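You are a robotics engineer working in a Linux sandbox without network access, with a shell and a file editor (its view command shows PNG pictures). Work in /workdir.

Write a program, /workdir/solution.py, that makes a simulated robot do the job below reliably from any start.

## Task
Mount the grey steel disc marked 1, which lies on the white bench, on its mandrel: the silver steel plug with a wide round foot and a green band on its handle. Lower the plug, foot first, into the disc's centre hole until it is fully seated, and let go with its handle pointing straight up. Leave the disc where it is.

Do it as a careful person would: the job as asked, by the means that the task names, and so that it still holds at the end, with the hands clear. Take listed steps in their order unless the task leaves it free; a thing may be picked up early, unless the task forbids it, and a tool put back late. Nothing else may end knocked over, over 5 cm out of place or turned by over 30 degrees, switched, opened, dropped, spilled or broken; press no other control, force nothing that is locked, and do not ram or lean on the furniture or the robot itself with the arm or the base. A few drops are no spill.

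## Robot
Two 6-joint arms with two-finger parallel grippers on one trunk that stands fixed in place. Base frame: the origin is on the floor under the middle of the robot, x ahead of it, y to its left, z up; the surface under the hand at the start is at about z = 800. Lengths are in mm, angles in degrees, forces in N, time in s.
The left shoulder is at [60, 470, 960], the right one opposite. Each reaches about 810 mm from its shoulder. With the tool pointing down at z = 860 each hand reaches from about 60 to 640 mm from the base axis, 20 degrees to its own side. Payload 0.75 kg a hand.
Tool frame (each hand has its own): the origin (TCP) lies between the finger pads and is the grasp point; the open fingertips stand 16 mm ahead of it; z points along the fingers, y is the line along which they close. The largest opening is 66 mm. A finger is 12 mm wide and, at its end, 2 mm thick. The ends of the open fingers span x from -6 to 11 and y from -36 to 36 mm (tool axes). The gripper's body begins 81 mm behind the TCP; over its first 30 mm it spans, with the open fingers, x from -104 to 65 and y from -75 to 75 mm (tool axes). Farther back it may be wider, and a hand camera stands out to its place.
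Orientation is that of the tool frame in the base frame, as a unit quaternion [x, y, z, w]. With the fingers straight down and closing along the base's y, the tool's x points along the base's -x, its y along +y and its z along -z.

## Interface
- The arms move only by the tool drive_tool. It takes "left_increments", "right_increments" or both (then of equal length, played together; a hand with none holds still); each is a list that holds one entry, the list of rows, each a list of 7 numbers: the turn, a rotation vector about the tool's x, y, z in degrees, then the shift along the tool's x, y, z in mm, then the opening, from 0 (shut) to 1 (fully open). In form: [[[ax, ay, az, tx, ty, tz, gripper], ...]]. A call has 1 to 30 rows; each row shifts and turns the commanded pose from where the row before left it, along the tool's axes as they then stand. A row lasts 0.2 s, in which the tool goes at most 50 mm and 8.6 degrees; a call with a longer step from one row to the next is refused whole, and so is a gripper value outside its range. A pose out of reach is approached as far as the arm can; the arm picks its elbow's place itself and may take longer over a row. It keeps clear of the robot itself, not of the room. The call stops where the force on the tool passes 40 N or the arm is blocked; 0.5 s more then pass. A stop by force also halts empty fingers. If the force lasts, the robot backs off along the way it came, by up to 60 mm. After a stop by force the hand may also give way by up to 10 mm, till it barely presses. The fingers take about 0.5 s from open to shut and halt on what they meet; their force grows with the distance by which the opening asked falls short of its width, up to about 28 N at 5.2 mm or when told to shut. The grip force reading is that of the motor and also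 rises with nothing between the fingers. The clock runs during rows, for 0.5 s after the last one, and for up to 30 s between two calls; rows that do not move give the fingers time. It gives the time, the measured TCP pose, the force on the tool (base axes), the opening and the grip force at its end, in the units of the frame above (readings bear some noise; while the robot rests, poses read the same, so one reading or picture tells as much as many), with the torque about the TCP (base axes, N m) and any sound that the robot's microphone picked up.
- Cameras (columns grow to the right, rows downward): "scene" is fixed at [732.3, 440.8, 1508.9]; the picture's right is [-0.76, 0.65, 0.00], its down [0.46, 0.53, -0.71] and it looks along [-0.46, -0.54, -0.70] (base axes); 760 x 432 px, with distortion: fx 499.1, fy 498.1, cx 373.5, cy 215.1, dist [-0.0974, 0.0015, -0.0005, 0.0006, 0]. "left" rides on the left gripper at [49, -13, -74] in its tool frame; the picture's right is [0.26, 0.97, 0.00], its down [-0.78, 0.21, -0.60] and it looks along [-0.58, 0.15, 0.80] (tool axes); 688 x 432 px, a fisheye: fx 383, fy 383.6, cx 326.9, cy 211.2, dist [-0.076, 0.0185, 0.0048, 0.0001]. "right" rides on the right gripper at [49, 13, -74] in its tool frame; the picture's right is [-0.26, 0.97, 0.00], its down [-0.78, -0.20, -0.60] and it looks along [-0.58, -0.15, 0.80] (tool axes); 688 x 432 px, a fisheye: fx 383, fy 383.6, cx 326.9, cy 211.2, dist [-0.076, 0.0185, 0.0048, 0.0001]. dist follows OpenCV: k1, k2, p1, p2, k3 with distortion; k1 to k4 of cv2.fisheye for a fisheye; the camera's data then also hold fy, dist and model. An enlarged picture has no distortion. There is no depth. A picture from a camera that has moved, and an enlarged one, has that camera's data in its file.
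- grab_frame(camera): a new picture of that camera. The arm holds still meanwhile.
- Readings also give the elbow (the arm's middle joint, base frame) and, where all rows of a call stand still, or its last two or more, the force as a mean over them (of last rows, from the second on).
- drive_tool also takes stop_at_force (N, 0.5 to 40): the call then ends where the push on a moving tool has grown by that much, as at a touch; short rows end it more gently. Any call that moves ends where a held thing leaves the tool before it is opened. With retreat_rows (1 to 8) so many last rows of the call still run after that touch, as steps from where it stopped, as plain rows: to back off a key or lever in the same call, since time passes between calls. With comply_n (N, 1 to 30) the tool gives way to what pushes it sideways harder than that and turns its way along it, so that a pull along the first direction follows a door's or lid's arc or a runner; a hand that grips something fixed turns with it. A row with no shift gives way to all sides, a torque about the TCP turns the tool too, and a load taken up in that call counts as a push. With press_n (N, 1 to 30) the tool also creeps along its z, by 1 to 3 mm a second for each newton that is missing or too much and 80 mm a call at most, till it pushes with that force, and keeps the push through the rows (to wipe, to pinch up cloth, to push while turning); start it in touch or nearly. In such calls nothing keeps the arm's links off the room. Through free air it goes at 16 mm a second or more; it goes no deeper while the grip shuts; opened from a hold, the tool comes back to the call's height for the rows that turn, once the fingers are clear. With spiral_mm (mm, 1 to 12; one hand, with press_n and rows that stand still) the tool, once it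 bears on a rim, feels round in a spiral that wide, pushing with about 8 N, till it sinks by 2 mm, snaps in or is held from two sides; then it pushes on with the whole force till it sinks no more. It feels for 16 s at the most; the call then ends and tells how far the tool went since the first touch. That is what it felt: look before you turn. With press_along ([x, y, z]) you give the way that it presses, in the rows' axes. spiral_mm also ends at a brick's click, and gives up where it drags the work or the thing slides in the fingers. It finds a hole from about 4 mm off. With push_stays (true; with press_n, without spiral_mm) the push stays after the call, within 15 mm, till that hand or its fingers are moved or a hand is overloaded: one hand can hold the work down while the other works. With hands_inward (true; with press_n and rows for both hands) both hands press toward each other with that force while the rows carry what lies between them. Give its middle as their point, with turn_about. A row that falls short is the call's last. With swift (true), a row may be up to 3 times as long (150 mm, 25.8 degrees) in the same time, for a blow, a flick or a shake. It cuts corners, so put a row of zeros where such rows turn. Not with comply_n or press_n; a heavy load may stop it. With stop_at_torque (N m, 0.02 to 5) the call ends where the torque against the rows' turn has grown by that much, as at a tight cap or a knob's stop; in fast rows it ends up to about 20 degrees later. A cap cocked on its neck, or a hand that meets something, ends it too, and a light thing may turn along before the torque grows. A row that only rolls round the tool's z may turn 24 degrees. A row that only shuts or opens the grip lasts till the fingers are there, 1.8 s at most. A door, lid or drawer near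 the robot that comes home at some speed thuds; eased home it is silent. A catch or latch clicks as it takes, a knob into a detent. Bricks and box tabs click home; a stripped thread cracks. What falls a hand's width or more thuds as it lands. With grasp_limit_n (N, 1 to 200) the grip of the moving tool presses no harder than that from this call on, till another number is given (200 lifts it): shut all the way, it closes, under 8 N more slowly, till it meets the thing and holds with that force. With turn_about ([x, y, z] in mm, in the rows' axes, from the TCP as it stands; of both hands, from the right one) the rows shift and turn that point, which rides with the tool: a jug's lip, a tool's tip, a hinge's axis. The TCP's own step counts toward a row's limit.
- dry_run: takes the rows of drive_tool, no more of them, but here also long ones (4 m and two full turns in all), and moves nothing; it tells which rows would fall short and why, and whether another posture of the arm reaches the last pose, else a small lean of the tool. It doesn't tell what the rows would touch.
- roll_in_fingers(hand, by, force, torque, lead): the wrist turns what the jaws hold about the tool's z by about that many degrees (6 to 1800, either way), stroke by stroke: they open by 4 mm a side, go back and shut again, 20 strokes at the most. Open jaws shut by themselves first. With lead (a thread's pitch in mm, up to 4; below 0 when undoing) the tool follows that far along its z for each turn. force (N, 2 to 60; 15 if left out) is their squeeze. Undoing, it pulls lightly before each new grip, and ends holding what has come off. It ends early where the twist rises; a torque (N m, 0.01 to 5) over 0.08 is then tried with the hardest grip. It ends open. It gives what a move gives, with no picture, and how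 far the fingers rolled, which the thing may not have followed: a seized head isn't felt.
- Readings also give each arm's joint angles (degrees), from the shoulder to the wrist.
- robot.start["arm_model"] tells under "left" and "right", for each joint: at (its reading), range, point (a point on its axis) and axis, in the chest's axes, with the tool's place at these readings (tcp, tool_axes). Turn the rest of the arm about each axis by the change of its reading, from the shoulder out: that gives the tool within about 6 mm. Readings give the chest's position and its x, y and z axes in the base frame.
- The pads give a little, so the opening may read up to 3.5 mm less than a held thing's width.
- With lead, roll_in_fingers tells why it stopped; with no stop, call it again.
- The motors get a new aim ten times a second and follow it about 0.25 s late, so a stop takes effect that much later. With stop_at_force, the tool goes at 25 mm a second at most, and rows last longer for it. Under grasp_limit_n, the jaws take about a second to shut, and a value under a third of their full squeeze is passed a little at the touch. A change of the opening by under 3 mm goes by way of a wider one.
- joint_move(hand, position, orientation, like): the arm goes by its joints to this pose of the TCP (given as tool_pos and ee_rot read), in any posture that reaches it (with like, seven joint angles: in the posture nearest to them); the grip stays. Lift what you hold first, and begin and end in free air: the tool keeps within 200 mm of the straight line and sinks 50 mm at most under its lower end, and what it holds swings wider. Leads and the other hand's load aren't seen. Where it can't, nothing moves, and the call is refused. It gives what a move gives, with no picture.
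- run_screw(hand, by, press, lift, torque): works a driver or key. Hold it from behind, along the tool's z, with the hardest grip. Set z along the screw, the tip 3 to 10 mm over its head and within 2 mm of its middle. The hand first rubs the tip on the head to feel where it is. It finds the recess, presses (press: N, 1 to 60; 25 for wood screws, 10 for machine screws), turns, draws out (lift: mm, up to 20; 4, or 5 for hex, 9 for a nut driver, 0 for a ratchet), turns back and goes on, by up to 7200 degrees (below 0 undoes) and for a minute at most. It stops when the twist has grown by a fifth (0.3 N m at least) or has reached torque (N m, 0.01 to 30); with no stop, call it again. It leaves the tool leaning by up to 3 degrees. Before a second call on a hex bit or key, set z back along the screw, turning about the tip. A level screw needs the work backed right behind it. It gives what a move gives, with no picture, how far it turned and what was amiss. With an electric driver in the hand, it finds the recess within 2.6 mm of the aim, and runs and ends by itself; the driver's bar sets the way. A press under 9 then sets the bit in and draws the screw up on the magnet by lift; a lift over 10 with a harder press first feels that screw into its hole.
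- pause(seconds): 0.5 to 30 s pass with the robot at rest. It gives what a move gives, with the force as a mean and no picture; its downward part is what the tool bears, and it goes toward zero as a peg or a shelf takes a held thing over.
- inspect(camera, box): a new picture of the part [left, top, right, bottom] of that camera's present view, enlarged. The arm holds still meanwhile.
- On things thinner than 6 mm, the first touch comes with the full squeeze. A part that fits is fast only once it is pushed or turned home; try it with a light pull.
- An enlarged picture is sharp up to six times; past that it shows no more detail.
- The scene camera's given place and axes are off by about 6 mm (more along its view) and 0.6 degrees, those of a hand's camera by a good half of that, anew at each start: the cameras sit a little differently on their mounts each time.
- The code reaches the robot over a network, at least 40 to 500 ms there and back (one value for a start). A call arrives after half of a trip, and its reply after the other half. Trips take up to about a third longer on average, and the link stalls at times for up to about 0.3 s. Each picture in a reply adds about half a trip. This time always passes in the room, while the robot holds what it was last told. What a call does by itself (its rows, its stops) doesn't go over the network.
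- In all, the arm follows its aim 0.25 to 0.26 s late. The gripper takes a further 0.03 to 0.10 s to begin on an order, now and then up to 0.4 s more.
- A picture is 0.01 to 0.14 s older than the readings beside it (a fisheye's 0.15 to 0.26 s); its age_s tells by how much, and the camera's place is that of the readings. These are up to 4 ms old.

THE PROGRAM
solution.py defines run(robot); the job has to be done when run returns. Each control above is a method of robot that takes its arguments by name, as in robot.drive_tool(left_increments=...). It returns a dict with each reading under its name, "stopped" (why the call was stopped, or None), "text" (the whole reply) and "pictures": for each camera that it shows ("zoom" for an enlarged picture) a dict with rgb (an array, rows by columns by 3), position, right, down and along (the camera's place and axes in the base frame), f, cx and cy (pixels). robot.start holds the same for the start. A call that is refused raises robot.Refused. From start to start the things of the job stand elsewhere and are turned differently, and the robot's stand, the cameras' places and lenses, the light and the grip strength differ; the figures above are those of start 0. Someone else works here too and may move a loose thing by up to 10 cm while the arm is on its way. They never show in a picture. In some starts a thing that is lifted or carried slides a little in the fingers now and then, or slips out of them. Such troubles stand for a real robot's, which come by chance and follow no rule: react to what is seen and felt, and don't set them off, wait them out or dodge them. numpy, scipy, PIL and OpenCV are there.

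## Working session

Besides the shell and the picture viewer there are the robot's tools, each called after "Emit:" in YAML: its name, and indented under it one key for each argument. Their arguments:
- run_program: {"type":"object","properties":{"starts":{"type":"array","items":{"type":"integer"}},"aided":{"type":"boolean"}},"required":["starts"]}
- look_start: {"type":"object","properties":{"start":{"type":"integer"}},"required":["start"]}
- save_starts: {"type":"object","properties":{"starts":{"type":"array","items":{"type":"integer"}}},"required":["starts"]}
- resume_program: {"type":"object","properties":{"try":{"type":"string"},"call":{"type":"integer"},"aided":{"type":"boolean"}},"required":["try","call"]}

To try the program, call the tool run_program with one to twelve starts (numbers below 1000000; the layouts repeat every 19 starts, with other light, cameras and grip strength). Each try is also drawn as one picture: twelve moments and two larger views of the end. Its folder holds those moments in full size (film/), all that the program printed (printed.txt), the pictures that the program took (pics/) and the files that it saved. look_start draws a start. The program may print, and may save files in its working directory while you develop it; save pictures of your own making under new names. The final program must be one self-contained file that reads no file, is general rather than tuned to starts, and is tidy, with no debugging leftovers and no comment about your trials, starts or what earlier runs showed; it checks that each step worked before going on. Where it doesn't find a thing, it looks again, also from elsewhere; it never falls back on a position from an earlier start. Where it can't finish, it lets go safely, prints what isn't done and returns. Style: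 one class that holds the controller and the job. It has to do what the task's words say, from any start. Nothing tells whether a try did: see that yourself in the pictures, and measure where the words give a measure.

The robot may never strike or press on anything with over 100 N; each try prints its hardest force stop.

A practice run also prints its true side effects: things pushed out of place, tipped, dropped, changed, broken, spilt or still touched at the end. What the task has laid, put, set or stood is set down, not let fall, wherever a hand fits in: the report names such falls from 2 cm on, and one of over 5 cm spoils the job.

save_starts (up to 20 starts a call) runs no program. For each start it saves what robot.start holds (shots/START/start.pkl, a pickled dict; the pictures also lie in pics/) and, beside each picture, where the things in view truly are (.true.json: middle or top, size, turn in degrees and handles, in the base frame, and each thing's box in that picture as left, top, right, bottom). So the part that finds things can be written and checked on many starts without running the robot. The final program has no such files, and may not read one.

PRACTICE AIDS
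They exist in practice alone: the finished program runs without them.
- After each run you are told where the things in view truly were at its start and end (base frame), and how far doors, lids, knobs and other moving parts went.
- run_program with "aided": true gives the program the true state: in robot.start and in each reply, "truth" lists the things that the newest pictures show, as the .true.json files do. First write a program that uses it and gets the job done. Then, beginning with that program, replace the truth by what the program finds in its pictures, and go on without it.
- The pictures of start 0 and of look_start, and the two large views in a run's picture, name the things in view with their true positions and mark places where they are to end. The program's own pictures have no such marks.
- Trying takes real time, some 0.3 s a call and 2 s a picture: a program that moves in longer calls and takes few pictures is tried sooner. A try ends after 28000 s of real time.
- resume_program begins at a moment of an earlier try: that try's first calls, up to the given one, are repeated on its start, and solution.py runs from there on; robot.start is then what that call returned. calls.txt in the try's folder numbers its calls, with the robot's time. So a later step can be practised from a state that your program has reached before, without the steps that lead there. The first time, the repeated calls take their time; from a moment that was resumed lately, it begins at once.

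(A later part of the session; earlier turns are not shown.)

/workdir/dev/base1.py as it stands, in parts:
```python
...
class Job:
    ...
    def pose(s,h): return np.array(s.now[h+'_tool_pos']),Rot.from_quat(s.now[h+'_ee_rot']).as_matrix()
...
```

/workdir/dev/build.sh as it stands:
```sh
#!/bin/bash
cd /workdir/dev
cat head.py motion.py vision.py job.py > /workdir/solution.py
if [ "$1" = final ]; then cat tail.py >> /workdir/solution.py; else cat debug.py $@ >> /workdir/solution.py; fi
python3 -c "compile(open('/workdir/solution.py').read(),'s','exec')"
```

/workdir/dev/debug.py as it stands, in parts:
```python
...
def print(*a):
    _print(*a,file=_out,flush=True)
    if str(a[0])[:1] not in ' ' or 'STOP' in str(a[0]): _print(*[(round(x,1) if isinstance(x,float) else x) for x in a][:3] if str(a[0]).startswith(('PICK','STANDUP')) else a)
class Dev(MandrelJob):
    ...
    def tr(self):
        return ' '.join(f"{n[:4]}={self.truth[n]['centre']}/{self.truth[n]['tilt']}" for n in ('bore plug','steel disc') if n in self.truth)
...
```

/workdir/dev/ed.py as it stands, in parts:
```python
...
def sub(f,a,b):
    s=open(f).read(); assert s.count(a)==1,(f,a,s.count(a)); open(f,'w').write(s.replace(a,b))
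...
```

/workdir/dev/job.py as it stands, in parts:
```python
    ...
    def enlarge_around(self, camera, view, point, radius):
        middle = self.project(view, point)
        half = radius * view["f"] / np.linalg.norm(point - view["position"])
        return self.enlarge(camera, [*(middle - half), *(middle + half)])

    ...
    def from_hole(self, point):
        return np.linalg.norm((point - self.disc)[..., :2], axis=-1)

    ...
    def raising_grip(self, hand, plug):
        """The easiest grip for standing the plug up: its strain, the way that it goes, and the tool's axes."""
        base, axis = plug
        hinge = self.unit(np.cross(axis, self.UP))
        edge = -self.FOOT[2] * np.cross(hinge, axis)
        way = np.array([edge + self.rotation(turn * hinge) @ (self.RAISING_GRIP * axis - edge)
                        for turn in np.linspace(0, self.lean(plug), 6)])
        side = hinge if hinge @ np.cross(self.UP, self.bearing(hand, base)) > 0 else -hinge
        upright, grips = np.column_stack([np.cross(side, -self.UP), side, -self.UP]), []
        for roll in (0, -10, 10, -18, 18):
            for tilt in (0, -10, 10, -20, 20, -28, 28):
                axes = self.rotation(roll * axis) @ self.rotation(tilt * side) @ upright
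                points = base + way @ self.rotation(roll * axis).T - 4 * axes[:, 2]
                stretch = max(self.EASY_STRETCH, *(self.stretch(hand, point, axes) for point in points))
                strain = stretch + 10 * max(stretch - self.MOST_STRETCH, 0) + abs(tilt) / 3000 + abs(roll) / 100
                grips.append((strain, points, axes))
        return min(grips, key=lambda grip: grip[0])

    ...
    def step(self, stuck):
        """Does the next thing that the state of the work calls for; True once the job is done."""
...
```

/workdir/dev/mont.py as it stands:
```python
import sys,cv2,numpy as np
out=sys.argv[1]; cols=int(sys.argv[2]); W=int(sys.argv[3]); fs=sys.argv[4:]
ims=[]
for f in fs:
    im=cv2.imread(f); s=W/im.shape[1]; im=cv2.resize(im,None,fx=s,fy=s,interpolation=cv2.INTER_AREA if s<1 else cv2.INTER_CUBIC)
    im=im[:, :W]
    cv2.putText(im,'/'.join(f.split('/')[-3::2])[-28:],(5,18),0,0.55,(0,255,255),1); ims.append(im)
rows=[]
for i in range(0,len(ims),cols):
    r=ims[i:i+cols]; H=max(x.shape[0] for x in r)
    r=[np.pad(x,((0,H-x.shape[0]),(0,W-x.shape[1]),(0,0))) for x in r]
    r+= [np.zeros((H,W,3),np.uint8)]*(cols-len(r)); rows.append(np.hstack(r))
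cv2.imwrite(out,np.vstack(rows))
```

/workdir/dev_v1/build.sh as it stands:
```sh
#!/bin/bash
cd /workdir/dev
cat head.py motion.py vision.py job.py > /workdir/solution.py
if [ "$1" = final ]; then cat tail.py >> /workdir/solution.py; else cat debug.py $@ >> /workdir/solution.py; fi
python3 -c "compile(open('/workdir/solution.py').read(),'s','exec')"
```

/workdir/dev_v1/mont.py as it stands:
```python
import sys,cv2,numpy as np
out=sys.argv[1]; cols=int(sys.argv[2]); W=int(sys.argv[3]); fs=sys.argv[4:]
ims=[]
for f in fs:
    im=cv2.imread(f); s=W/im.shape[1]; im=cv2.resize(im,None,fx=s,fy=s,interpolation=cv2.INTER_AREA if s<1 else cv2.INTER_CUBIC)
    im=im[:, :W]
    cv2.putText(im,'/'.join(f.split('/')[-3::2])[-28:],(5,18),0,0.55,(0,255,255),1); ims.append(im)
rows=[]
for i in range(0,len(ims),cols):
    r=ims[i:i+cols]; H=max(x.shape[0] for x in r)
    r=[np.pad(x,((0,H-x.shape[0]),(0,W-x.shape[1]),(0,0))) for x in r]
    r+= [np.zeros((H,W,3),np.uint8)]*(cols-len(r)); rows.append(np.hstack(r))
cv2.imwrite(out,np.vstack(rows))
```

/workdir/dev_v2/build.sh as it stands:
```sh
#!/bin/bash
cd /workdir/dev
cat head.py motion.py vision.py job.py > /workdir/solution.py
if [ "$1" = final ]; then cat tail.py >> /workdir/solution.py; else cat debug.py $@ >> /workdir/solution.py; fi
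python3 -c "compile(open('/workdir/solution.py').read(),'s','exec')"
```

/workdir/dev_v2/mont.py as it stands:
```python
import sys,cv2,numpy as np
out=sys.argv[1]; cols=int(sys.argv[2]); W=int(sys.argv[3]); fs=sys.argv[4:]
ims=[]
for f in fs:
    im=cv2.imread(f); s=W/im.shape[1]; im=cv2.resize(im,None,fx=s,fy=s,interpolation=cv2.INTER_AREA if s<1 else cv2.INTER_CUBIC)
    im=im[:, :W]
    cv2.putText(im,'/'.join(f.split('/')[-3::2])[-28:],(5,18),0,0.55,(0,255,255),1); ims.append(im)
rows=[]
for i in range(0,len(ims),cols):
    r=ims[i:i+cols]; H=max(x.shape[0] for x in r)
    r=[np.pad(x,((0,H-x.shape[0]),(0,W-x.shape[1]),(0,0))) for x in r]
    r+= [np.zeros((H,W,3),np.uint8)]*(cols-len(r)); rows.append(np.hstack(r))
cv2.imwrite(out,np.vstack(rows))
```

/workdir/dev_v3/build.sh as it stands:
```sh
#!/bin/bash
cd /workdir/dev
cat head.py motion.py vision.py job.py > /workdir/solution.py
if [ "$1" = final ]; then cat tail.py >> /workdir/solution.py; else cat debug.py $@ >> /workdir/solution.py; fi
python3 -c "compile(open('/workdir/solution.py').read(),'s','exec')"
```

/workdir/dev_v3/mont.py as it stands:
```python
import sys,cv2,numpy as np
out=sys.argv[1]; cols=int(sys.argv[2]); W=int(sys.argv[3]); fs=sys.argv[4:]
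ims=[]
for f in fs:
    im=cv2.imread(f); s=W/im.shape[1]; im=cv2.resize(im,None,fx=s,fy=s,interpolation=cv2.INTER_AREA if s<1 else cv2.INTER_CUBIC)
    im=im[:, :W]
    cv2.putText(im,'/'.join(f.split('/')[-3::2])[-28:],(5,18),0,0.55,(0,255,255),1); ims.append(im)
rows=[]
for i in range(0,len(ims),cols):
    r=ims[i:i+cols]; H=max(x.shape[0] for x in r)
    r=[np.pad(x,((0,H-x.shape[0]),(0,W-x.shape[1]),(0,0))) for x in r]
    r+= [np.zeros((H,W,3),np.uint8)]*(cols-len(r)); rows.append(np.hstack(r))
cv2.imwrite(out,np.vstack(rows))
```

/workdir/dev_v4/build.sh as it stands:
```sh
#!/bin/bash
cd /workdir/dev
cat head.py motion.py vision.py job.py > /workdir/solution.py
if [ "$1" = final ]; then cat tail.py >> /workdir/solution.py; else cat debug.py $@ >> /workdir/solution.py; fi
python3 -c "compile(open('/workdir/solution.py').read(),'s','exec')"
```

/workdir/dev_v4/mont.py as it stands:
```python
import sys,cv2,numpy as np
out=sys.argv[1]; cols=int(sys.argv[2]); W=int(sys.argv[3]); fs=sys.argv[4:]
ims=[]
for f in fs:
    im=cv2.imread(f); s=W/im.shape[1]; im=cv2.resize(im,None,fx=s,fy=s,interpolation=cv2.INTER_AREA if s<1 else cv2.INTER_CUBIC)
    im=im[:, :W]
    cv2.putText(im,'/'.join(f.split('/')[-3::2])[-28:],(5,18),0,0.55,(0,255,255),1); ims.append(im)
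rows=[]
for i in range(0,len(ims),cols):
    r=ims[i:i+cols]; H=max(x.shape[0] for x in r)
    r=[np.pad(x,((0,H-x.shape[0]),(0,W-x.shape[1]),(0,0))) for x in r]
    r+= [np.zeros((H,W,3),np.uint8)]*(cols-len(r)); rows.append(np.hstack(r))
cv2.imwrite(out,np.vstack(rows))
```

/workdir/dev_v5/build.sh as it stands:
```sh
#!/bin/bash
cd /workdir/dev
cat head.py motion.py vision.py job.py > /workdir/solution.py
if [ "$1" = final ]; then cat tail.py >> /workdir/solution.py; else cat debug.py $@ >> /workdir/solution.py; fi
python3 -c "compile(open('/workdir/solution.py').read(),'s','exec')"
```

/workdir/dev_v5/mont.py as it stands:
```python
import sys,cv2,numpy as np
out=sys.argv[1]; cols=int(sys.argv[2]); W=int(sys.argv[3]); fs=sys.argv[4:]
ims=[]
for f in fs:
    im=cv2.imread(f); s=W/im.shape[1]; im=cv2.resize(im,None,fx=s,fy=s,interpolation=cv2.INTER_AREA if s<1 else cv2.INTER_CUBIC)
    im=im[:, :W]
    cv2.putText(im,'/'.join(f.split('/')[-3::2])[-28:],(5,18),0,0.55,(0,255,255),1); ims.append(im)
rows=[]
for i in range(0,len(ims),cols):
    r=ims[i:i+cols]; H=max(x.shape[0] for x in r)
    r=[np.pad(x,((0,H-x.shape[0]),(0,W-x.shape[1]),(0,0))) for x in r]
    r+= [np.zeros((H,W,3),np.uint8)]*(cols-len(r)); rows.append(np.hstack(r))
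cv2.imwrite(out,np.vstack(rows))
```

View /tmp/m.png

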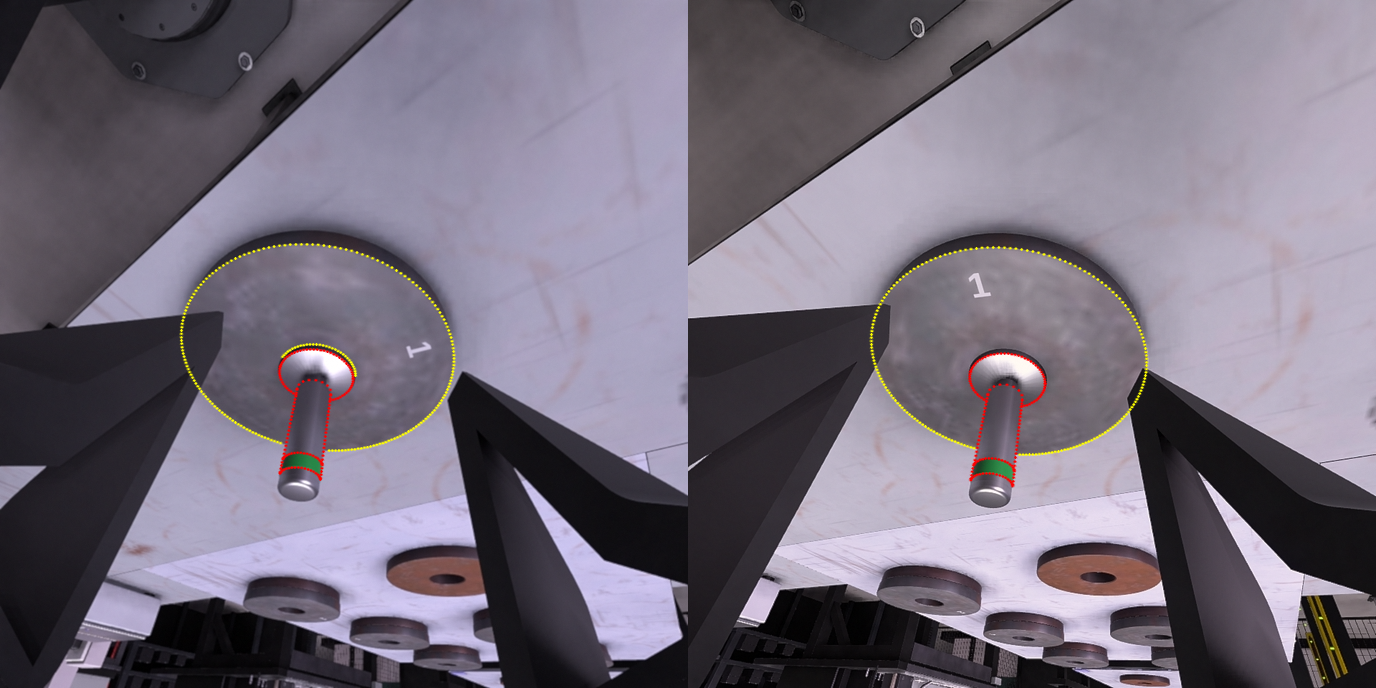

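```bash
cd /workdir; grep -n -A16 STANDUP runs/025_start204/dbg.txt | cut -c1-230 | head -110
```

```text
57:STANDUP (array([388.6,  72.4, 832.6]), array([-0.3, -0.9, -0.2]))
58- c49 t=85.0 mv l [360.8  87.7 960. ] d=90 err [-0.7 -1.1 -0.5] [ 0.1 -0.2 -0.3] lead [-0.1 -0.2 -0.8  0.4  0.1 -0.2] q3,5=84,68 F[-9.2, 10.6, -3.1] w66.0 
59-   plug v18_c50.jpg (array([394.3,  78.3, 829.5]), array([-19.7, -52.8]), '138/0.81') bore=[375.0, 19.0, 821.0]/99 stee=[442.0, 212.0, 809.0]/0 cpu 0.3 
60- c51 t=88.9 mv l [372.3  19.3 878.5] d=106 err [-0.5  0.8 -0.4] [ 0.4 -0.1  0.1] lead [-0.1 -0.1 -1.   0.6 -0.1 -0.2] q3,5=73,61 F[-12.4, 16.6, 1.1] w66.0 
61-   plug v19_c52.jpg (array([395.1,  75.6, 829.9]), array([-20. , -52.8]), '112/0.73') bore=[375.0, 19.0, 821.0]/99 stee=[442.0, 212.0, 809.0]/0 cpu 1.0 
62- c53 t=92.5 mv l [369.3   7.3 852.2] d=29 err [ 0.3  1.5 -0.5] [ 0.4 -0.1 -0. ] lead [-0.  -0.1 -0.9  0.6 -0.3 -0.5] q3,5=72,59 F[-12.2, 16.5, 2.5] w66.0 
63-   plug v20_c54.jpg (array([395.3,  74.8, 830.4]), array([-20. , -52.8]), '105/0.78') bore=[375.0, 19.0, 821.0]/99 stee=[442.0, 212.0, 809.0]/0 cpu 0.2 
64- c55 t=94.7 mv l [368.7   4.6 847.1] d=6 err [ 0.7  1.7 -1.2] [ 0.5 -0.1 -0.1] lead [ 0.  -0.2 -0.8  0.7 -0.4 -0.5] q3,5=71,59 F[-11.9, 16.4, 2.3] w66.0 
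65-   plug v21_c56.jpg (array([395.2,  74.4, 830.5]), array([-20. , -52.8]), '101/0.80') bore=[375.0, 19.0, 821.0]/99 stee=[442.0, 212.0, 809.0]/0 cpu 0.2 
66- c57 t=97.6 mv l [364.9  -5.3 819. ] d=30 err [ 0.4  2.  -0.5] [0.3 0.2 0.1] lead [ 0.1 -0.2 -0.9  0.3 -0.5 -0.4] q3,5=71,56 F[-10.1, 15.7, 3.1] w66.0 T
67- c58 grip left 0.0 23.5 9.2 [365.6  -5.7 818.1] twist [ 1.2  0.4 -0.6] -4.7
68-   STOP drive_tool stopped in row 8 (left hand): the held thing left the tool; the commanded pose is now the  [[-7.5, 8.2, -2.3], [-0.2, -0.2, -0.2]] bore=[374.0, 20.0, 821.0]/99 stee=[442.0, 212.0, 809.0]/0
69-Trouble: stopped in row 8 (left hand): the held thing left the tool; the commanded pose is now the measured one.
70- c61 t=109.6 mv l [366.7   5.9 980. ] d=135 err [ 2.9 -0.7 -0.9] [-0.  -0.3 -0. ] lead [ 0.1 -3.  -0.3  0.2  0.1  0.4] q3,5=56,79 F[-2.1, 2.0, -9.3] w0.0 
71- c62 grip left 1.0 65.4 0.1 [369.6   5.3 982.3] twist [ 1.2  0.4 -0.6] -4.7
72-   plug v22_c64.jpg (array([387.5,  74.5, 832. ]), array([-18.8, -53.4]), '163/0.82') bore=[374.0, 20.0, 821.0]/99 stee=[442.0, 212.0, 809.0]/0 cpu 0.6 
73:STANDUP (array([387.5,  74.5, 832. ]), array([-0.3, -0.9, -0.2]))
74- c65 t=114.8 mv l [359.7  89.7 960. ] d=88 err [-1.5  1.9  1. ] [ 0.5 -0.1 -0.3] lead [-0.2 -2.1  0.1  0.6 -0.5 -0.3] q3,5=84,68 F[15.9, -16.0, 2.2] w65.4 
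75-   plug v23_c66.jpg (array([393.6,  80.2, 828.6]), array([-19.9, -52.8]), '137/0.81') bore=[374.0, 20.0, 821.0]/99 stee=[442.0, 212.0, 809.0]/0 cpu 0.2 
76- c67 t=118.6 mv l [371.4  21.3 877.8] d=110 err [ 0.4  3.4 -3.5] [0.4 0.3 0.5] lead [ 0.2 -0.2 -1.2  0.2  0.1  0.1] q3,5=74,61 F[-12.7, 16.5, 0.9] w65.4 
77-   plug v24_c68.jpg (array([394.4,  77. , 828.5]), array([-20.2, -52.7]), '115/0.74') bore=[374.0, 20.0, 821.0]/99 stee=[442.0, 212.0, 809.0]/0 cpu 1.1 
78- c69 t=122.3 mv l [368.2   8.8 851.3] d=28 err [ 1.7  0.2 -1.8] [ 0.1  0.  -0.1] lead [ 0.3 -0.6 -0.5  0.2 -0.3 -0.1] q3,5=72,59 F[-8.2, 11.4, 3.0] w65.4 
79-   plug v25_c70.jpg (array([394.2,  76.7, 829.7]), array([-20.2, -52.7]), '104/0.80') bore=[374.0, 20.0, 821.0]/99 stee=[442.0, 212.0, 809.0]/0 cpu 0.3 
80- c71 t=124.4 mv l [367.4   6.6 846.6] d=5 err [ 0.   1.9 -1.2] [ 0.2 -0.1 -0. ] lead [ 0.3 -0.3 -0.3  0.3  0.1  0.4] q3,5=73,58 F[3.9, -2.5, 5.1] w65.4 
81-   plug v26_c72.jpg (array([394.2,  76.7, 829.6]), array([-20.2, -52.7]), '98/0.78') bore=[374.0, 20.0, 821.0]/99 stee=[442.0, 212.0, 809.0]/0 cpu 0.2 
82- c73 t=127.3 mv l [363.7  -3.  818.3] d=30 err [-2.   0.9 -0.1] [ 0.3 -0.1 -0.3] lead [ 0.  -0.1 -1.1  0.5 -0.2 -0. ] q3,5=72,55 F[-13.1, 16.7, 3.7] w65.4 T
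83- c74 grip left 0.0 23.4 9.9 [361.7  -3.8 818.3] twist [ 1.2  0.4 -0.6] -4.7
84- c75 t=135.1 mv l [365.5   5.2 848.8] d=32 err [ -2.    1.8 -10.1] [0.9 0.6 0. ] lead [-0.2 -3.5 -0.2  0.1  0.2  0.1] q3,5=73,58 F[9.6, -13.1, -10.8] w23.4 T
85- c76 t=137.6 mv l [372.8  23.3 874.2] d=40 err [ -0.6   2.7 -10.5] [0.8 0.7 0. ] lead [-0.  -3.5 -0.3  0.1  0.2 -0.1] q3,5=74,61 F[15.6, -18.4, -7.6] w23.4 T
86- c77 t=140.0 mv l [382.8  48.5 891.6] d=37 err [ 0.3  2.7 -9.9] [ 0.9  0.7 -0.1] lead [ 0.1 -3.5 -0.   0.3 -0.1 -0. ] q3,5=77,63 F[15.2, -15.1, -9.2] w23.4 T
87- c78 t=142.3 mv l [394.3  77.7 898.7] d=33 err [-2.8 -2.1 -7.1] [ 0.6  0.6 -0.3] lead [-0.5 -3.3  0.2  0.2  0.  -0.4] q3,5=80,63 F[14.3, -16.6, -6.7] w23.4 T
88- c79 t=144.7 mv l [406.1 107.5 894.7] d=35 err [-3.9 -6.4  5.5] [-1.   0.1 -0.3] lead [-0.7 -2.   0.3 -0.7 -0.2 -0.3] q3,5=83,63 F[11.2, -14.5, 2.3] w23.7 T
89- c80 grip left 1.0 65.4 0.0 [406.2 107.8 897. ] twist [ 1.2  0.4 -0.6] -4.7
--
92:STANDUP (array([389. ,  70.4, 832.7]), array([-0.3, -0.9, -0.2]))
93- c84 t=152.3 mv l [361.5  85.6 960. ] d=53 err [ 0.3 -0.1  1. ] [ 0.   0.1 -0.1] lead [ 0.3 -2.3  0.2 -0.  -0.4  0.3] q3,5=83,68 F[16.7, -15.1, 1.9] w65.4 
94-   plug v28_c85.jpg (array([395. ,  75.1, 827.4]), array([-18.9, -53.2]), '136/0.80') bore=[377.0, 16.0, 821.0]/99 stee=[442.0, 212.0, 809.0]/0 cpu 0.2 
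95- c86 t=156.2 mv l [373.9  15.7 877. ] d=110 err [ 0.4 -0.7  0.5] [ 0.  -0.3  0. ] lead [ 0.2 -0.4 -0.9  0.4 -0.   0.1] q3,5=72,61 F[-13.1, 16.8, 0.3] w65.4 
96-   plug v29_c87.jpg (array([395.4,  73.5, 830. ]), array([-19. , -53.1]), '117/0.77') bore=[377.0, 16.0, 821.0]/99 stee=[442.0, 212.0, 809.0]/0 cpu 1.1 
97- c88 t=159.3 mv l [370.8   4.7 852.4] d=27 err [0.4 0.5 0.5] [ 0.  -0.3 -0.3] lead [ 0.2 -0.2 -1.1  0.4  0.   0. ] q3,5=71,59 F[-12.8, 16.5, 2.0] w65.4 
98-   plug v30_c89.jpg (array([395.3,  71.9, 829.2]), array([-19.1, -53.2]), '100/0.74') bore=[377.0, 16.0, 821.0]/99 stee=[442.0, 212.0, 809.0]/0 cpu 0.2 
99- c90 t=161.3 mv l [369.9   1.2 846.5] d=8 err [ 1.5 -0.6  0.1] [0.  0.1 0.2] lead [ 0.3 -0.6 -0.4  0.1 -0.5  0.1] q3,5=70,59 F[-8.2, 12.9, 2.4] w65.4 
100-   plug v31_c91.jpg (array([395.6,  72.8, 830.5]), array([-19. , -53.1]), '99/0.82') bore=[377.0, 16.0, 821.0]/99 stee=[442.0, 212.0, 809.0]/0 cpu 0.3 
101- c92 t=164.3 mv l [366.8  -7.5 819. ] d=29 err [-1.9  0.1 -0.7] [ 0.3  0.2 -0.4] lead [ 0.1 -0.6  0.3  0.3 -0.5 -0.2] q3,5=70,56 F[-0.1, 2.9, 4.0] w65.4 T
102- c93 grip left 0.0 23.6 8.0 [364.8  -8.2 817. ] twist [ 1.2  0.4 -0.6] -4.7
103- c94 t=172.2 mv l [368.4   0.8 848. ] d=32 err [-1.4  0.9 -9.6] [ 0.6  0.7 -0.2] lead [-0.1 -3.7  0.2 -0.3  0.1  0.5] q3,5=71,58 F[13.7, -19.0, -9.6] w23.6 T
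104- c95 t=174.8 mv l [375.3  19.  873.9] d=40 err [ -0.7   2.  -11.7] [1.  0.5 0. ] lead [-0.1 -3.7 -0.   0.2  0.3 -0.3] q3,5=73,61 F[15.9, -19.6, -9.0] w23.6 T
105- c96 t=177.2 mv l [384.7  44.5 891.7] d=39 err [ -1.6   1.5 -12.4] [1. 1. 0.] lead [-0.1 -3.8 -0.   0.1  0.1 -0.3] q3,5=76,62 F[17.7, -17.8, -8.2] w23.6 T
106- c97 t=179.7 mv l [395.7  73.9 899.2] d=37 err [-3.3 -0.3 -8.9] [ 0.6  0.8 -0.3] lead [-0.4 -3.3 -0.1  0.   0.1 -0.1] q3,5=80,63 F[17.7, -18.7, -6.3] w23.6 T
107- c98 t=182.0 mv l [406.8 103.9 895.7] d=34 err [-4.6 -6.   3.4] [-0.4  0.5 -0.1] lead [-0.8 -2.3  0.6 -0.4 -0.6 -0.8] q3,5=83,63 F[12.3, -15.7, 0.2] w23.6 T
108- c99 grip left 1.0 65.7 0.0 [406.5 104.1 897.7] twist [ 1.2  0.4 -0.6] -4.7
--
111:STANDUP (array([389.7,  70.7, 832.7]), array([-0.3, -0.9, -0.2]))
112- c103 t=189.6 mv l [362.2  85.9 960. ] d=53 err [-0.2 -0.9 -0.7] [ 0.2 -0.1  0.1] lead [ 0.1 -2.6  0.2  0.2 -0.  -0.1] q3,5=83,67 F[15.7, -15.1, 2.0] w65.7 
113-   plug v33_c104.jpg (array([395.5,  76.7, 829.4]), array([-18.7, -53.2]), '136/0.80') bore=[378.0, 17.0, 821.0]/99 stee=[442.0, 212.0, 809.0]/0 cpu 0.3 
114- c105 t=193.6 mv l [374.6  17.2 878.4] d=106 err [ 0.5 -1.   1. ] [0.1 0.1 0.2] lead [ 0.1 -0.7 -0.   0.3 -0.6 -0.2] q3,5=72,62 F[-9.0, 10.9, 1.5] w65.7 
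115-   plug v34_c106.jpg (array([396.1,  73.9, 830. ]), array([-19. , -53.1]), '115/0.76') bore=[378.0, 17.0, 821.0]/99 stee=[442.0, 212.0, 809.0]/0 cpu 1.1 
116- c107 t=197.4 mv l [371.6   5.1 852.3] d=29 err [-0.3  2.2 -0.2] [0.3 0.2 0. ] lead [ 0.2 -0.4 -0.6  0.2 -0.3 -0.2] q3,5=71,59 F[-8.6, 10.2, 2.6] w65.7 
117-   plug v35_c108.jpg (array([396.2,  73.2, 830.4]), array([-19. , -53.1]), '101/0.76') bore=[378.0, 17.0, 821.0]/99 stee=[442.0, 212.0, 809.0]/0 cpu 0.2 
118- c109 t=199.4 mv l [370.9   2.5 847.1] d=7 err [-1.3  2.8 -0.4] [ 0.5  0.3 -0. ] lead [ 0.3 -0.2 -0.8  0.3 -0.5 -0.1] q3,5=71,59 F[-12.0, 16.6, 1.8] w65.7 
119-   plug v36_c110.jpg (array([396.1,  73. , 830.4]), array([-19. , -53.1]), '99/0.79') bore=[378.0, 17.0, 821.0]/99 stee=[442.0, 212.0, 809.0]/0 cpu 0.2 
120- c111 t=202.3 mv l [367.3  -7.3 818.9] d=31 err [-1.8  0.7 -0.4] [ 0.5  0.2 -0.3] lead [ 0.1 -0.4 -0.5  0.5 -0.7 -0.5] q3,5=70,56 F[-11.9, 16.9, 3.0] w65.7 T
121- c112 grip left 0.0 23.1 8.7 [366.3  -9.1 818.9] twist [ 1.2  0.4 -0.6] -4.7
122- c113 t=210.2 mv l [369.7   0.1 849.5] d=32 err [-2.6  1.6 -8.9] [ 0.7  0.5 -0.2] lead [-0.3 -3.6 -0.2  0.   0.3  0.4] q3,5=71,59 F[8.5, -11.4, -11.0] w23.1 T
123- c114 t=212.5 mv l [376.4  18.6 875. ] d=39 err [-1.6  2.5 -8.9] [1.  0.7 0.1] lead [-0.1 -3.7 -0.   0.3 -0.1 -0.5] q3,5=72,61 F[14.2, -17.6, -9.0] w23.1 T
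124- c115 t=214.9 mv l [385.6  44.2 892.3] d=37 err [ -1.7   0.6 -10. ] [ 1.   0.7 -0. ] lead [-0.3 -3.9  0.3  0.4 -0.1 -0.6] q3,5=75,63 F[13.6, -16.5, -8.9] w23.1 T
125- c116 t=217.3 mv l [396.3  73.9 899.5] d=36 err [-3.4 -0.4 -5.8] [ 0.6  0.4 -0.5] lead [-0.5 -3.2 -0.1  0.2  0.1 -0.1] q3,5=79,63 F[13.9, -16.5, -7.1] w23.1 T
126- c117 t=219.6 mv l [407.2 104.1 895.6] d=34 err [-4.8 -5.9  6.9] [-0.9 -0.   0.1] lead [-0.8 -1.9  0.1 -0.4 -0.  -0.9] q3,5=83,62 F[14.4, -16.3, 2.6] w23.6 T
127- c118 grip left 1.0 65.9 0.1 [405.7 103.7 900.5] twist [ 1.2  0.4 -0.6] -4.7
--
130:STANDUP (array([389.4,  68.7, 832.7]), array([-0.3, -0.9, -0.2]))
131- c122 t=226.8 mv l [362.   83.9 960. ] d=51 err [-1.8 -0.7 -1.5] [ 0.2  0.  -0.2] lead [-0.  -2.5 -0.   0.1 -0.   0.2] q3,5=83,67 F[16.7, -15.7, 2.5] w65.9 
132-   plug v38_c123.jpg (array([395.2,  73.1, 827.5]), array([-18.9, -53.2]), '132/0.78') bore=[377.0, 15.0, 821.0]/99 stee=[442.0, 212.0, 809.0]/0 cpu 0.2 
133- c124 t=230.8 mv l [374.1  13.7 877.1] d=108 err [ 2.  -1.2  0.4] [-0.3  0.   0.5] lead [ 0.2 -0.6 -0.6  0.  -0.1 -0.1] q3,5=71,62 F[-13.0, 16.4, 0.5] w65.9 
134-   plug v39_c125.jpg (array([395.9,  72.3, 830.5]), array([-18.9, -53.1]), '109/0.74') bore=[377.0, 15.0, 821.0]/99 stee=[442.0, 212.0, 809.0]/0 cpu 0.2 
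135- c126 t=232.9 mv l [371.5   3.6 852.6] d=27 err [ 0.4 -0.7  1.9] [-0.3  0.  -0. ] lead [ 0.2 -0.4 -0.7 -0.2 -0.2 -0. ] q3,5=71,59 F[-10.6, 12.9, 2.0] w65.9 
136-   plug v40_c127.jpg (array([395.8,  71.5, 830.5]), array([-19. , -53.1]), '99/0.76') bore=[377.0, 15.0, 821.0]/99 stee=[442.0, 212.0, 809.0]/0 cpu 0.2 
137- c128 t=234.9 mv l [370.5   0.9 847. ] d=8 err [-0.9 -0.2  0.9] [ 0.   0.1 -0.1] lead [ 0.1 -0.4 -0.7 -0.1 -0.3  0.2] q3,5=70,59 F[-12.9, 16.6, 1.4] w65.9 
138-   plug v41_c129.jpg (array([396. ,  70.6, 829.6]), array([-19.1, -53.1]), '96/0.78') bore=[377.0, 15.0, 821.0]/99 stee=[442.0, 212.0, 809.0]/0 cpu 0.2 
139- c130 t=237.8 mv l [367.2  -9.7 818.5] d=31 err [-1.  -0.9  1.1] [-0.   0.  -0.4] lead [ 0.1 -0.4 -0.5  0.1 -0.5 -0. ] q3,5=69,56 F[-12.0, 17.5, 3.3] w65.9 T
140- c131 grip left 0.0 24.0 8.4 [366.2 -12.9 819.9] twist [ 1.2  0.4 -0.6] -4.7
141- c132 t=245.5 mv l [369.6  -3.3 850.1] d=32 err [-2.   0.8 -7.8] [ 0.6  0.4 -0.1] lead [-0.3 -3.6 -0.1  0.   0.2  0.2] q3,5=69,59 F[11.1, -16.2, -9.9] w23.5 T
142- c133 t=247.8 mv l [376.3  15.5 875.2] d=39 err [-0.8  0.8 -8.2] [1.1 0.6 0.1] lead [-0.2 -3.9  0.6  0.5 -0.4 -0.8] q3,5=71,62 F[15.3, -19.4, -7.4] w23.5 T
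143- c134 t=250.2 mv l [385.6  41.3 892.2] d=37 err [-1.9  1.  -7.9] [ 0.7  0.6 -0.3] lead [-0.2 -3.5 -0.1  0.2 -0.  -0.1] q3,5=75,63 F[16.8, -17.4, -6.2] w23.5 T
144- c135 t=252.5 mv l [396.3  71.2 899. ] d=35 err [ 0.1  0.9 -7.6] [ 0.8  0.5 -0.3] lead [-0.1 -3.7  0.4  0.4 -0.2 -0.2] q3,5=78,63 F[17.1, -16.6, -7.2] w23.5 T
145- c136 t=254.9 mv l [407.2 101.6 894.7] d=32 err [-2.2 -2.8 -4.3] [-0.   0.5 -0.5] lead [-0.4 -3.2  0.3 -0.2 -0.1  0.1] q3,5=83,62 F[17.8, -18.0, -3.6] w23.5 T
146- c137 grip left 1.0 65.5 0.1 [407.5 102.1 894.3] twist [ 1.2  0.4 -0.6] -4.7
```

```bash
cd /workdir; sed -n 40,57p runs/025_start204/dbg.txt | cut -c1-200; ls runs/025_start204 | head -5; sed -n 42,50p runs/025_start204/calls.txt
cat > dev/exp9.py <<'EOF'

class Exp(Dev):
    raising=False; k=0
    def close_on(self,hand,plug,force=200):
        super().close_on(hand,plug,force); self.raising=force<200
        if self.raising: self.snap(hand)
    def snap(self,hand):
        v=self.enlarge_around('scene',self.bench_view,self.pose(hand)[0]*[1,1,0]+[0,0,850],110); self.k+=1
        cv2.imwrite(f's{self.k:02d}.jpg',v['rgb'][...,::-1]); print('   SNAP',self.k,self.tr(),self.pose(hand)[0])
    def move(self,hand,*a,**k):
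        e=super().move(hand,*a,**k)
        if self.raising: self.snap(hand)
        return e
    def grip(self,hand,o,*a,**k):
        super().grip(hand,o,*a,**k)
        if self.raising: self.snap(hand); self.raising=False
    def take(self): raise SystemExit
    def run(self):
        for n in range(4):
            try: self.step(False)
            except RuntimeError as e: print('Trouble',e)
            except SystemExit: print('UP'); return
Dev=Exp
EOF
dev/build.sh exp9.py
```

```text
   plug v13_c35.jpg (array([375.2,  30.1, 799.6]), array([0. , 0.1]), '158/0.89') bore=[381.0, 29.0, 857.0]/0 stee=[442.0, 212.0, 809.0]/0 cpu 0.2 
 c36 grip left 0.0 23.3 30.6 [374.9  29.3 863.1] twist [ 1.2  0.4 -0.6] -4.7
SEAT
 c37 t=64.7 mv l [374.9  29.3 894.1] d=31 err [ 0.  -0.4  1.6] [ 0.1 -0.1 -0.3] lead [ 0.1 -4.2 -0.8 -0.  -0.5  0.1] q3,5=90,39 F[0.6, 0.2, -18.2] w23.3 
   plug v14_c38.jpg (array([376.2,  30.4, 832.6]), array([-0.5, -0.2]), '157/0.92') bore=[381.0, 28.0, 890.0]/0 stee=[442.0, 212.0, 809.0]/0 cpu 0.2 
      hold [28.1  1.7 56.5] [-25.   -0.3]
 c39 t=68.6 mv l [405.9 119.9 894.1] d=96 err [ -8.7 -12.5  15.1] [-2.3 -0.6 -0.8] lead [-1.5 -2.2  0.  -1.2 -0.  -0.4] q3,5=103,33 F[7.4, -20.9, -0.3] w23.7 
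   plug v15_c40.jpg (array([399.9,  94.3, 802.5]), array([-0.9,  7.5]), '145/0.84') bore=[404.0, 101.0, 860.0]/8 stee=[442.0, 212.0, 809.0]/0 cpu 0.2 
      hold [40.  -4.3 99.8] [-21.3   3.1]
 c41 t=71.8 mv l [398.9  93.3 938.5] d=33 err [-1.3  0.3  0.9] [-0.1  0.1  0.1] lead [ 0.1 -0.9 -1.  -0.2 -0.3  0.1] q3,5=92,49 F[-12.3, 17.5, -9.7] w23.2 
   plug v16_c42.jpg (array([403.5,  96. , 831.4]), array([-2.5, -0.8]), '149/0.87') bore=[405.0, 94.0, 888.0]/3 stee=[442.0, 212.0, 809.0]/0 cpu 0.2 
      hold [ 38.2   0.3 101.3] [-20.3   0.6]
   STOP drive_tool stopped in row 9 (left hand): the held thing left the tool; the commanded pose is now the  [[-8.8, 8.8, -1.7], [-4.7, -0.7, -1.7]] bore=[375.0, 19.0, 821.0]/99 stee=[442.0, 212.0, 8
Trouble: stopped in row 9 (left hand): the held thing left the tool; the commanded pose is now the measured one.
 c45 t=77.5 mv l [417.7 155.7 980. ] d=28 err [-0.8  0.1 -0.5] [-0.1  0.  -0.3] lead [ 0.1 -2.1 -1.  -0.1  0.2  0.1] q3,5=96,52 F[0.6, -1.3, -8.8] w0.0 
 c46 grip left 1.0 66.0 0.0 [416.8 155.6 980.5] twist [ 1.2  0.4 -0.6] -4.7
   plug v17_c48.jpg (array([388.6,  72.4, 832.6]), array([-18.6, -53.4]), '163/0.82') bore=[375.0, 19.0, 821.0]/99 stee=[442.0, 212.0, 809.0]/0 cpu 0.6 
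STANDUP (array([388.6,  72.4, 832.6]), array([-0.3, -0.9, -0.2]))
calls.txt
dbg.txt
film.png
printed.txt
solution.py
42 72.0 s inspect
43 75.0 s drive_tool
44 75.9 s joint_move
45 77.5 s drive_tool
46 79.7 s drive_tool
47 79.9 s grab_frame
48 80.3 s inspect
49 85.0 s drive_tool
50 85.3 s inspect
```

Emit:
resume_program:
  try: "025_start204"
  call: 46
  aided: true

```text
start 204: the program crashed; ended at 78 s after 0 calls; force stops 0; side effects: none; picture: runs/027_start204/film.png
truly, at the start (base frame, mm): bore plug middle [517.0, -186.0, 857.0], turned -102.0 degrees; bore of disc one top [442.0, 212.0, 800.0], turned 136.0 degrees; steel disc middle [442.0, 212.0, 809.0], turned 169.0 degrees
truly, at the end (base frame, mm): bore plug middle [375.0, 21.0, 821.0], turned -5.0 degrees; bore of disc one top [442.0, 212.0, 800.0], turned 136.0 degrees; steel disc middle [442.0, 212.0, 809.0], turned 169.0 degrees; lot card middle [380.0, -630.0, 800.0]; ink pad middle [500.0, -640.0, 808.0], turned 0.0 degrees
Traceback (most recent call last):
  File "solution.py", line 1212, in run
    job=Dev(robot)
  File "solution.py", line 60, in __init__
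    self.bench_view = self.view_of("scene", robot.start["pictures"]["scene"])
                                            ~~~~~~~~~~~~~~~~~~~~~~~^^^^^^^^^
KeyError: 'scene'
```

```bash
cd /workdir; python3 - <<'EOF'
s=open('dev/exp9.py').read()
s=s.replace("    raising=False; k=0\n","""    raising=False; k=0
    def __init__(self,robot):
        for c in ('scene','left','right'):
            robot.start['pictures'][c]=robot.grab_frame(camera=c)['pictures'][c]
        super().__init__(robot)
""")
open('dev/exp9.py','w').write(s)
EOF
dev/build.sh exp9.py
```

```text
(no output)
```

Emit:
resume_program:
  try: "025_start204"
  call: 46
  aided: true

```text
start 204: the program ran to its end; ended at 226 s after 100 calls; force stops 0; side effects: none; picture: runs/028_start204/film.png
truly, at the start (base frame, mm): bore plug middle [517.0, -186.0, 857.0], turned -102.0 degrees; bore of disc one top [442.0, 212.0, 800.0], turned 136.0 degrees; steel disc middle [442.0, 212.0, 809.0], turned 169.0 degrees
truly, at the end (base frame, mm): bore plug middle [393.0, 77.0, 857.0], turned -33.0 degrees; bore of disc one top [442.0, 212.0, 800.0], turned 136.0 degrees; steel disc middle [442.0, 212.0, 809.0], turned 169.0 degrees; lot card middle [380.0, -630.0, 800.0]; ink pad middle [500.0, -640.0, 808.0], turned 0.0 degrees
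truly, parts that move: demagnetiser switch turns from 8 (shut) to -8 (open) degrees: 8 at the start, 8 to 8 on the way, 8 at the end
STANDUP (array([387.7,  74.4, 832.7]), array([-0.3, -0.9, -0.2]))
   STOP drive_tool stopped in row 8 (left hand): the held thing left the tool; the commanded pose is now the  [[-3.0, 2.8, -1.3], [0.2, -0.4, 0.0]] bore=[377.0, 27.0, 821.0]/99 stee=[442.0, 212.0, 809.0]/0
Trouble stopped in row 8 (left hand): the held thing left the tool; the commanded pose is now the measured one
STANDUP (array([386.6,  82.7, 832. ]), array([-0.3, -0.9, -0.2]))
   STOP drive_tool stopped in row 8 (left hand): the held thing left the tool; the commanded pose is now the  [[-2.8, 3.1, -1.5], [-0.1, 0.3, 0.7]] bore=[379.0, 33.0, 821.0]/99 stee=[442.0, 212.0, 809.0]/0
Trouble stopped in row 8 (left hand): the held thing left the tool; the commanded pose is now the measured one
STANDUP (array([387.5,  89.2, 832.1]), array([-0.2, -1. , -0.2]))
STANDUP (array([383.2,  79.5, 832.7]), array([-0.3, -0.9, -0.2]))
```

```bash
cd /workdir; grep -E "SNAP|grip|STAND|T$" runs/028_start204/dbg.txt | cut -c1-200; cd dev; python3 mont.py /tmp/m.png 6 250 ../runs/028_start204/s*.jpg
```

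```text
STANDUP (array([387.7,  74.4, 832.7]), array([-0.3, -0.9, -0.2]))
 c14 t=97.7 mv l [365.1  -3.6 823.7] d=29 err [ 0.3  2.3 -1.8] [ 0.6  0.  -0.2] lead [ 0.1 -0.4 -0.6  0.6 -0.5 -0.4] q3,5=70,58 F[-12.9, 17.0, 3.1] w66.0 T
 c15 grip left 0.0 23.7 9.5 [365.2  -3.5 822.4] twist [0. 0. 0.] 0.0
   SNAP 1 bore=[375.0, 20.0, 821.0]/99 stee=[442.0, 212.0, 809.0]/0 [365.2  -3.5 822.4]
 c17 t=105.8 mv l [368.5   5.4 853.1] d=32 err [-1.2  1.4 -9.7] [0.7 0.4 0.1] lead [-0.2 -3.4 -0.3  0.1  0.5  0.2] q3,5=71,60 F[14.6, -19.3, -10.0] w23.5 T
   SNAP 2 bore=[378.0, 30.0, 834.0]/82 stee=[442.0, 212.0, 809.0]/0 [367.3   6.8 843.4]
   SNAP 3 bore=[377.0, 27.0, 821.0]/99 stee=[442.0, 212.0, 809.0]/0 [376.6  25.1 976. ]
 c23 grip left 1.0 66.0 0.0 [377.4  24.9 979.5] twist [0. 0. 0.] 0.0
   SNAP 4 bore=[377.0, 27.0, 821.0]/99 stee=[442.0, 212.0, 809.0]/0 [377.4  24.9 979.5]
STANDUP (array([386.6,  82.7, 832. ]), array([-0.3, -0.9, -0.2]))
 c35 t=129.8 mv l [368.4   2.7 823.5] d=30 err [-0.3  1.8 -0.3] [ 0.4  0.  -0. ] lead [ 0.1 -0.3 -0.8  0.5 -0.3 -0.4] q3,5=72,55 F[-11.1, 13.7, 3.7] w66.0 T
 c36 grip left 0.0 23.4 9.5 [368.    1.8 823.6] twist [0. 0. 0.] 0.0
   SNAP 5 bore=[378.0, 27.0, 821.0]/99 stee=[442.0, 212.0, 809.0]/0 [368.    1.8 823.6]
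 c38 t=138.2 mv l [370.9  11.1 854. ] d=32 err [-1.6  1.6 -6.8] [ 0.5  0.2 -0.4] lead [-0.1 -3.3 -0.4  0.   0.4  0.7] q3,5=73,58 F[9.9, -12.6, -10.1] w23.4 T
   SNAP 6 bore=[379.0, 37.0, 835.0]/80 stee=[442.0, 212.0, 809.0]/0 [369.3  12.7 847.2]
   SNAP 7 bore=[379.0, 33.0, 821.0]/99 stee=[442.0, 212.0, 809.0]/0 [376.3  29.9 980.3]
 c44 grip left 1.0 65.8 0.0 [377.5  29.1 984.3] twist [0. 0. 0.] 0.0
   SNAP 8 bore=[379.0, 33.0, 821.0]/99 stee=[442.0, 212.0, 809.0]/0 [377.5  29.1 984.3]
STANDUP (array([387.5,  89.2, 832.1]), array([-0.2, -1. , -0.2]))
 c56 t=162.3 mv l [372.1   7.2 825.1] d=30 err [0.8 0.8 1.9] [-0.  -0.2  0. ] lead [ 0.2 -0.2 -0.1  0.3 -0.1 -0.3] q3,5=65,63 F[4.1, -3.5, 4.3] w65.8 T
 c57 grip left 0.0 23.4 9.6 [370.9   8.  824.4] twist [0. 0. 0.] 0.0
   SNAP 9 bore=[379.0, 33.0, 821.0]/99 stee=[442.0, 212.0, 809.0]/0 [370.9   8.  824.4]
 c59 t=170.4 mv l [373.7  17.  854.9] d=32 err [-1.4  2.5 -9.9] [ 1.   0.7 -0.2] lead [-0.2 -3.7  0.1  0.1 -0.1 -0. ] q3,5=66,67 F[10.4, -15.7, -9.7] w23.4 T
   SNAP 10 bore=[380.0, 45.0, 834.0]/82 stee=[442.0, 212.0, 809.0]/0 [372.3  19.5 845. ]
 c61 t=173.5 mv l [379.1  35.5 880.4] d=39 err [-0.3  3.9 -8.7] [1.1 0.6 0. ] lead [-0.  -3.3 -0.2  0.3 -0.1 -0.2] q3,5=69,68 F[17.9, -21.2, -5.8] w23.4 T
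   SNAP 11 bore=[386.0, 62.0, 852.0]/59 stee=[442.0, 212.0, 809.0]/0 [378.8  39.4 871.7]
 c63 t=176.3 mv l [386.5  61.1 897.7] d=35 err [ -0.5   2.8 -10.5] [1.2 0.7 0.2] lead [-0.1 -3.6 -0.1  0.4 -0.  -0.5] q3,5=73,69 F[17.6, -19.3, -7.0] w23.4 T
   SNAP 12 bore=[391.0, 82.0, 861.0]/37 stee=[442.0, 212.0, 809.0]/0 [386.   63.9 887.2]
 c65 t=179.0 mv l [395.   90.9 904.9] d=34 err [-3.1 -1.7 -3.2] [ 0.3  0.4 -0.6] lead [-0.6 -2.9  0.2  0.  -0.3  0. ] q3,5=77,68 F[15.8, -19.8, -1.4] w23.7 T
   SNAP 13 bore=[395.0, 100.0, 872.0]/14 stee=[442.0, 212.0, 809.0]/0 [391.9  89.2 901.7]
 c67 t=181.7 mv l [403.7 121.2 901.1] d=34 err [-3.9 -5.6  4.2] [-0.7 -0.2 -0.4] lead [-0.9 -2.   0.2 -0.3 -0.  -0.4] q3,5=82,66 F[13.2, -17.1, 3.1] w23.3 T
   SNAP 14 bore=[402.0, 120.0, 876.0]/0 stee=[442.0, 212.0, 809.0]/0 [399.8 115.6 905.3]
 c69 grip left 1.0 65.8 0.0 [403.  121.8 902.8] twist [0. 0. 0.] 0.0
   SNAP 15 bore=[371.0, 25.0, 821.0]/99 stee=[442.0, 212.0, 809.0]/0 [403.  121.8 902.8]
STANDUP (array([383.2,  79.5, 832.7]), array([-0.3, -0.9, -0.2]))
 c82 t=200.9 mv l [362.2   0.3 825. ] d=29 err [-0.3  3.2 -3. ] [ 0.6  0.  -0.1] lead [-0.1 -0.2 -0.4  0.5 -0.1 -0.2] q3,5=73,56 F[3.4, -3.7, 5.8] w65.8 T
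 c83 grip left 0.0 23.2 10.4 [361.5   4.9 819.5] twist [0. 0. 0.] 0.0
   SNAP 16 bore=[372.0, 25.0, 821.0]/99 stee=[442.0, 212.0, 809.0]/0 [361.5   4.9 819.5]
 c85 t=209.2 mv l [364.8  13.  851. ] d=33 err [-1.   3.3 -8. ] [ 0.9  0.5 -0.3] lead [-0.1 -3.4 -0.1  0.1 -0.1  0. ] q3,5=74,58 F[10.5, -13.1, -10.8] w23.4 T
   SNAP 17 bore=[374.0, 37.0, 836.0]/80 stee=[442.0, 212.0, 809.0]/0 [363.8  16.3 843. ]
 c87 t=212.0 mv l [371.4  30.2 877.4] d=38 err [-0.4  2.9 -8.8] [0.8 0.5 0.1] lead [-0.1 -3.4 -0.2  0.3  0.2 -0.2] q3,5=76,61 F[17.7, -19.5, -8.3] w23.2 T
   SNAP 18 bore=[379.0, 53.0, 855.0]/53 stee=[442.0, 212.0, 809.0]/0 [371.   33.1 868.6]
 c89 t=214.7 mv l [380.4  54.6 895.7] d=36 err [-0.6  1.  -6.2] [ 0.6  0.3 -0.2] lead [-0.3 -3.2  0.1  0.4  0.1 -0.2] q3,5=78,63 F[10.2, -11.4, -8.6] w19.9 T
   SNAP 19 bore=[387.0, 70.0, 858.0]/1 stee=[442.0, 212.0, 809.0]/0 [379.8  55.6 889.5]
 c91 t=217.5 mv l [390.9  82.9 903.9] d=33 err [ -2.6   2.6 -13.3] [ 1.5  0.8 -0.1] lead [-0.4 -3.7 -0.4  0.8  0.3 -0.5] q3,5=82,63 F[16.8, -16.6, -10.9] w19.7 T
   SNAP 20 bore=[394.0, 100.0, 859.0]/2 stee=[442.0, 212.0, 809.0]/0 [388.3  85.5 890.6]
 c93 t=220.4 mv l [401.6 111.8 901.1] d=31 err [-2.2 -1.8 -0.5] [-0.   0.  -0.3] lead [-0.5 -2.4 -0.   0.1  0.  -0.3] q3,5=85,63 F[15.4, -14.1, -0.3] w0.3 T
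   SNAP 21 bore=[402.0, 118.0, 862.0]/29 stee=[442.0, 212.0, 809.0]/0 [399.4 110.  900.6]
 c95 grip left 1.0 65.6 0.0 [400.7 111.3 901.2] twist [0. 0. 0.] 0.0
   SNAP 22 bore=[393.0, 77.0, 857.0]/0 stee=[442.0, 212.0, 809.0]/0 [400.7 111.3 901.2]
```

View /tmp/m.png

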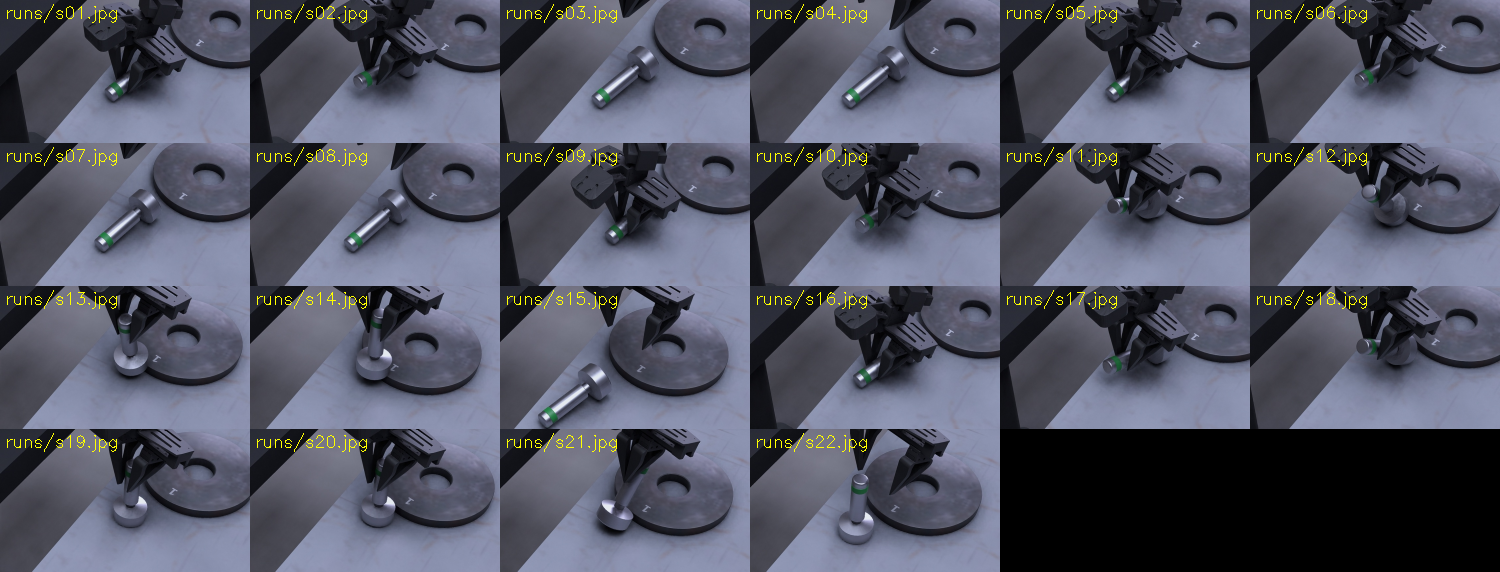

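```bash
cd /workdir/dev; python3 - <<'EOF'
from ed import *
sub('job.py','''        side = hinge if hinge @''','''        # The plug is first drawn lengthwise, as far as it takes for its foot not to land on the disc's rim.
        pulls = np.arange(0, 90, 5)[:, None] * np.cross(self.UP, hinge)
        beyond = self.from_hole(base + way[-1] + pulls) - self.DISC_RADIUS
        overlap = beyond + self.FOOT[2] if self.from_hole(base) < self.DISC_RADIUS else self.LEAST_ROOM - beyond
        way[1:] += pulls[np.argmin(np.maximum(overlap, 0))]
        side = hinge if hinge @''')
s=open('exp9.py').read()
s=s.replace("super().close_on(hand,plug,force); self.raising=force<200","super().close_on(hand,plug,FORCE if force<200 else force); self.raising=force<200").replace("Dev=Exp","Dev=Exp\nFORCE=16")
open('exp9.py','w').write(s)
EOF
./build.sh exp9.py
```

```text
(no output)
```

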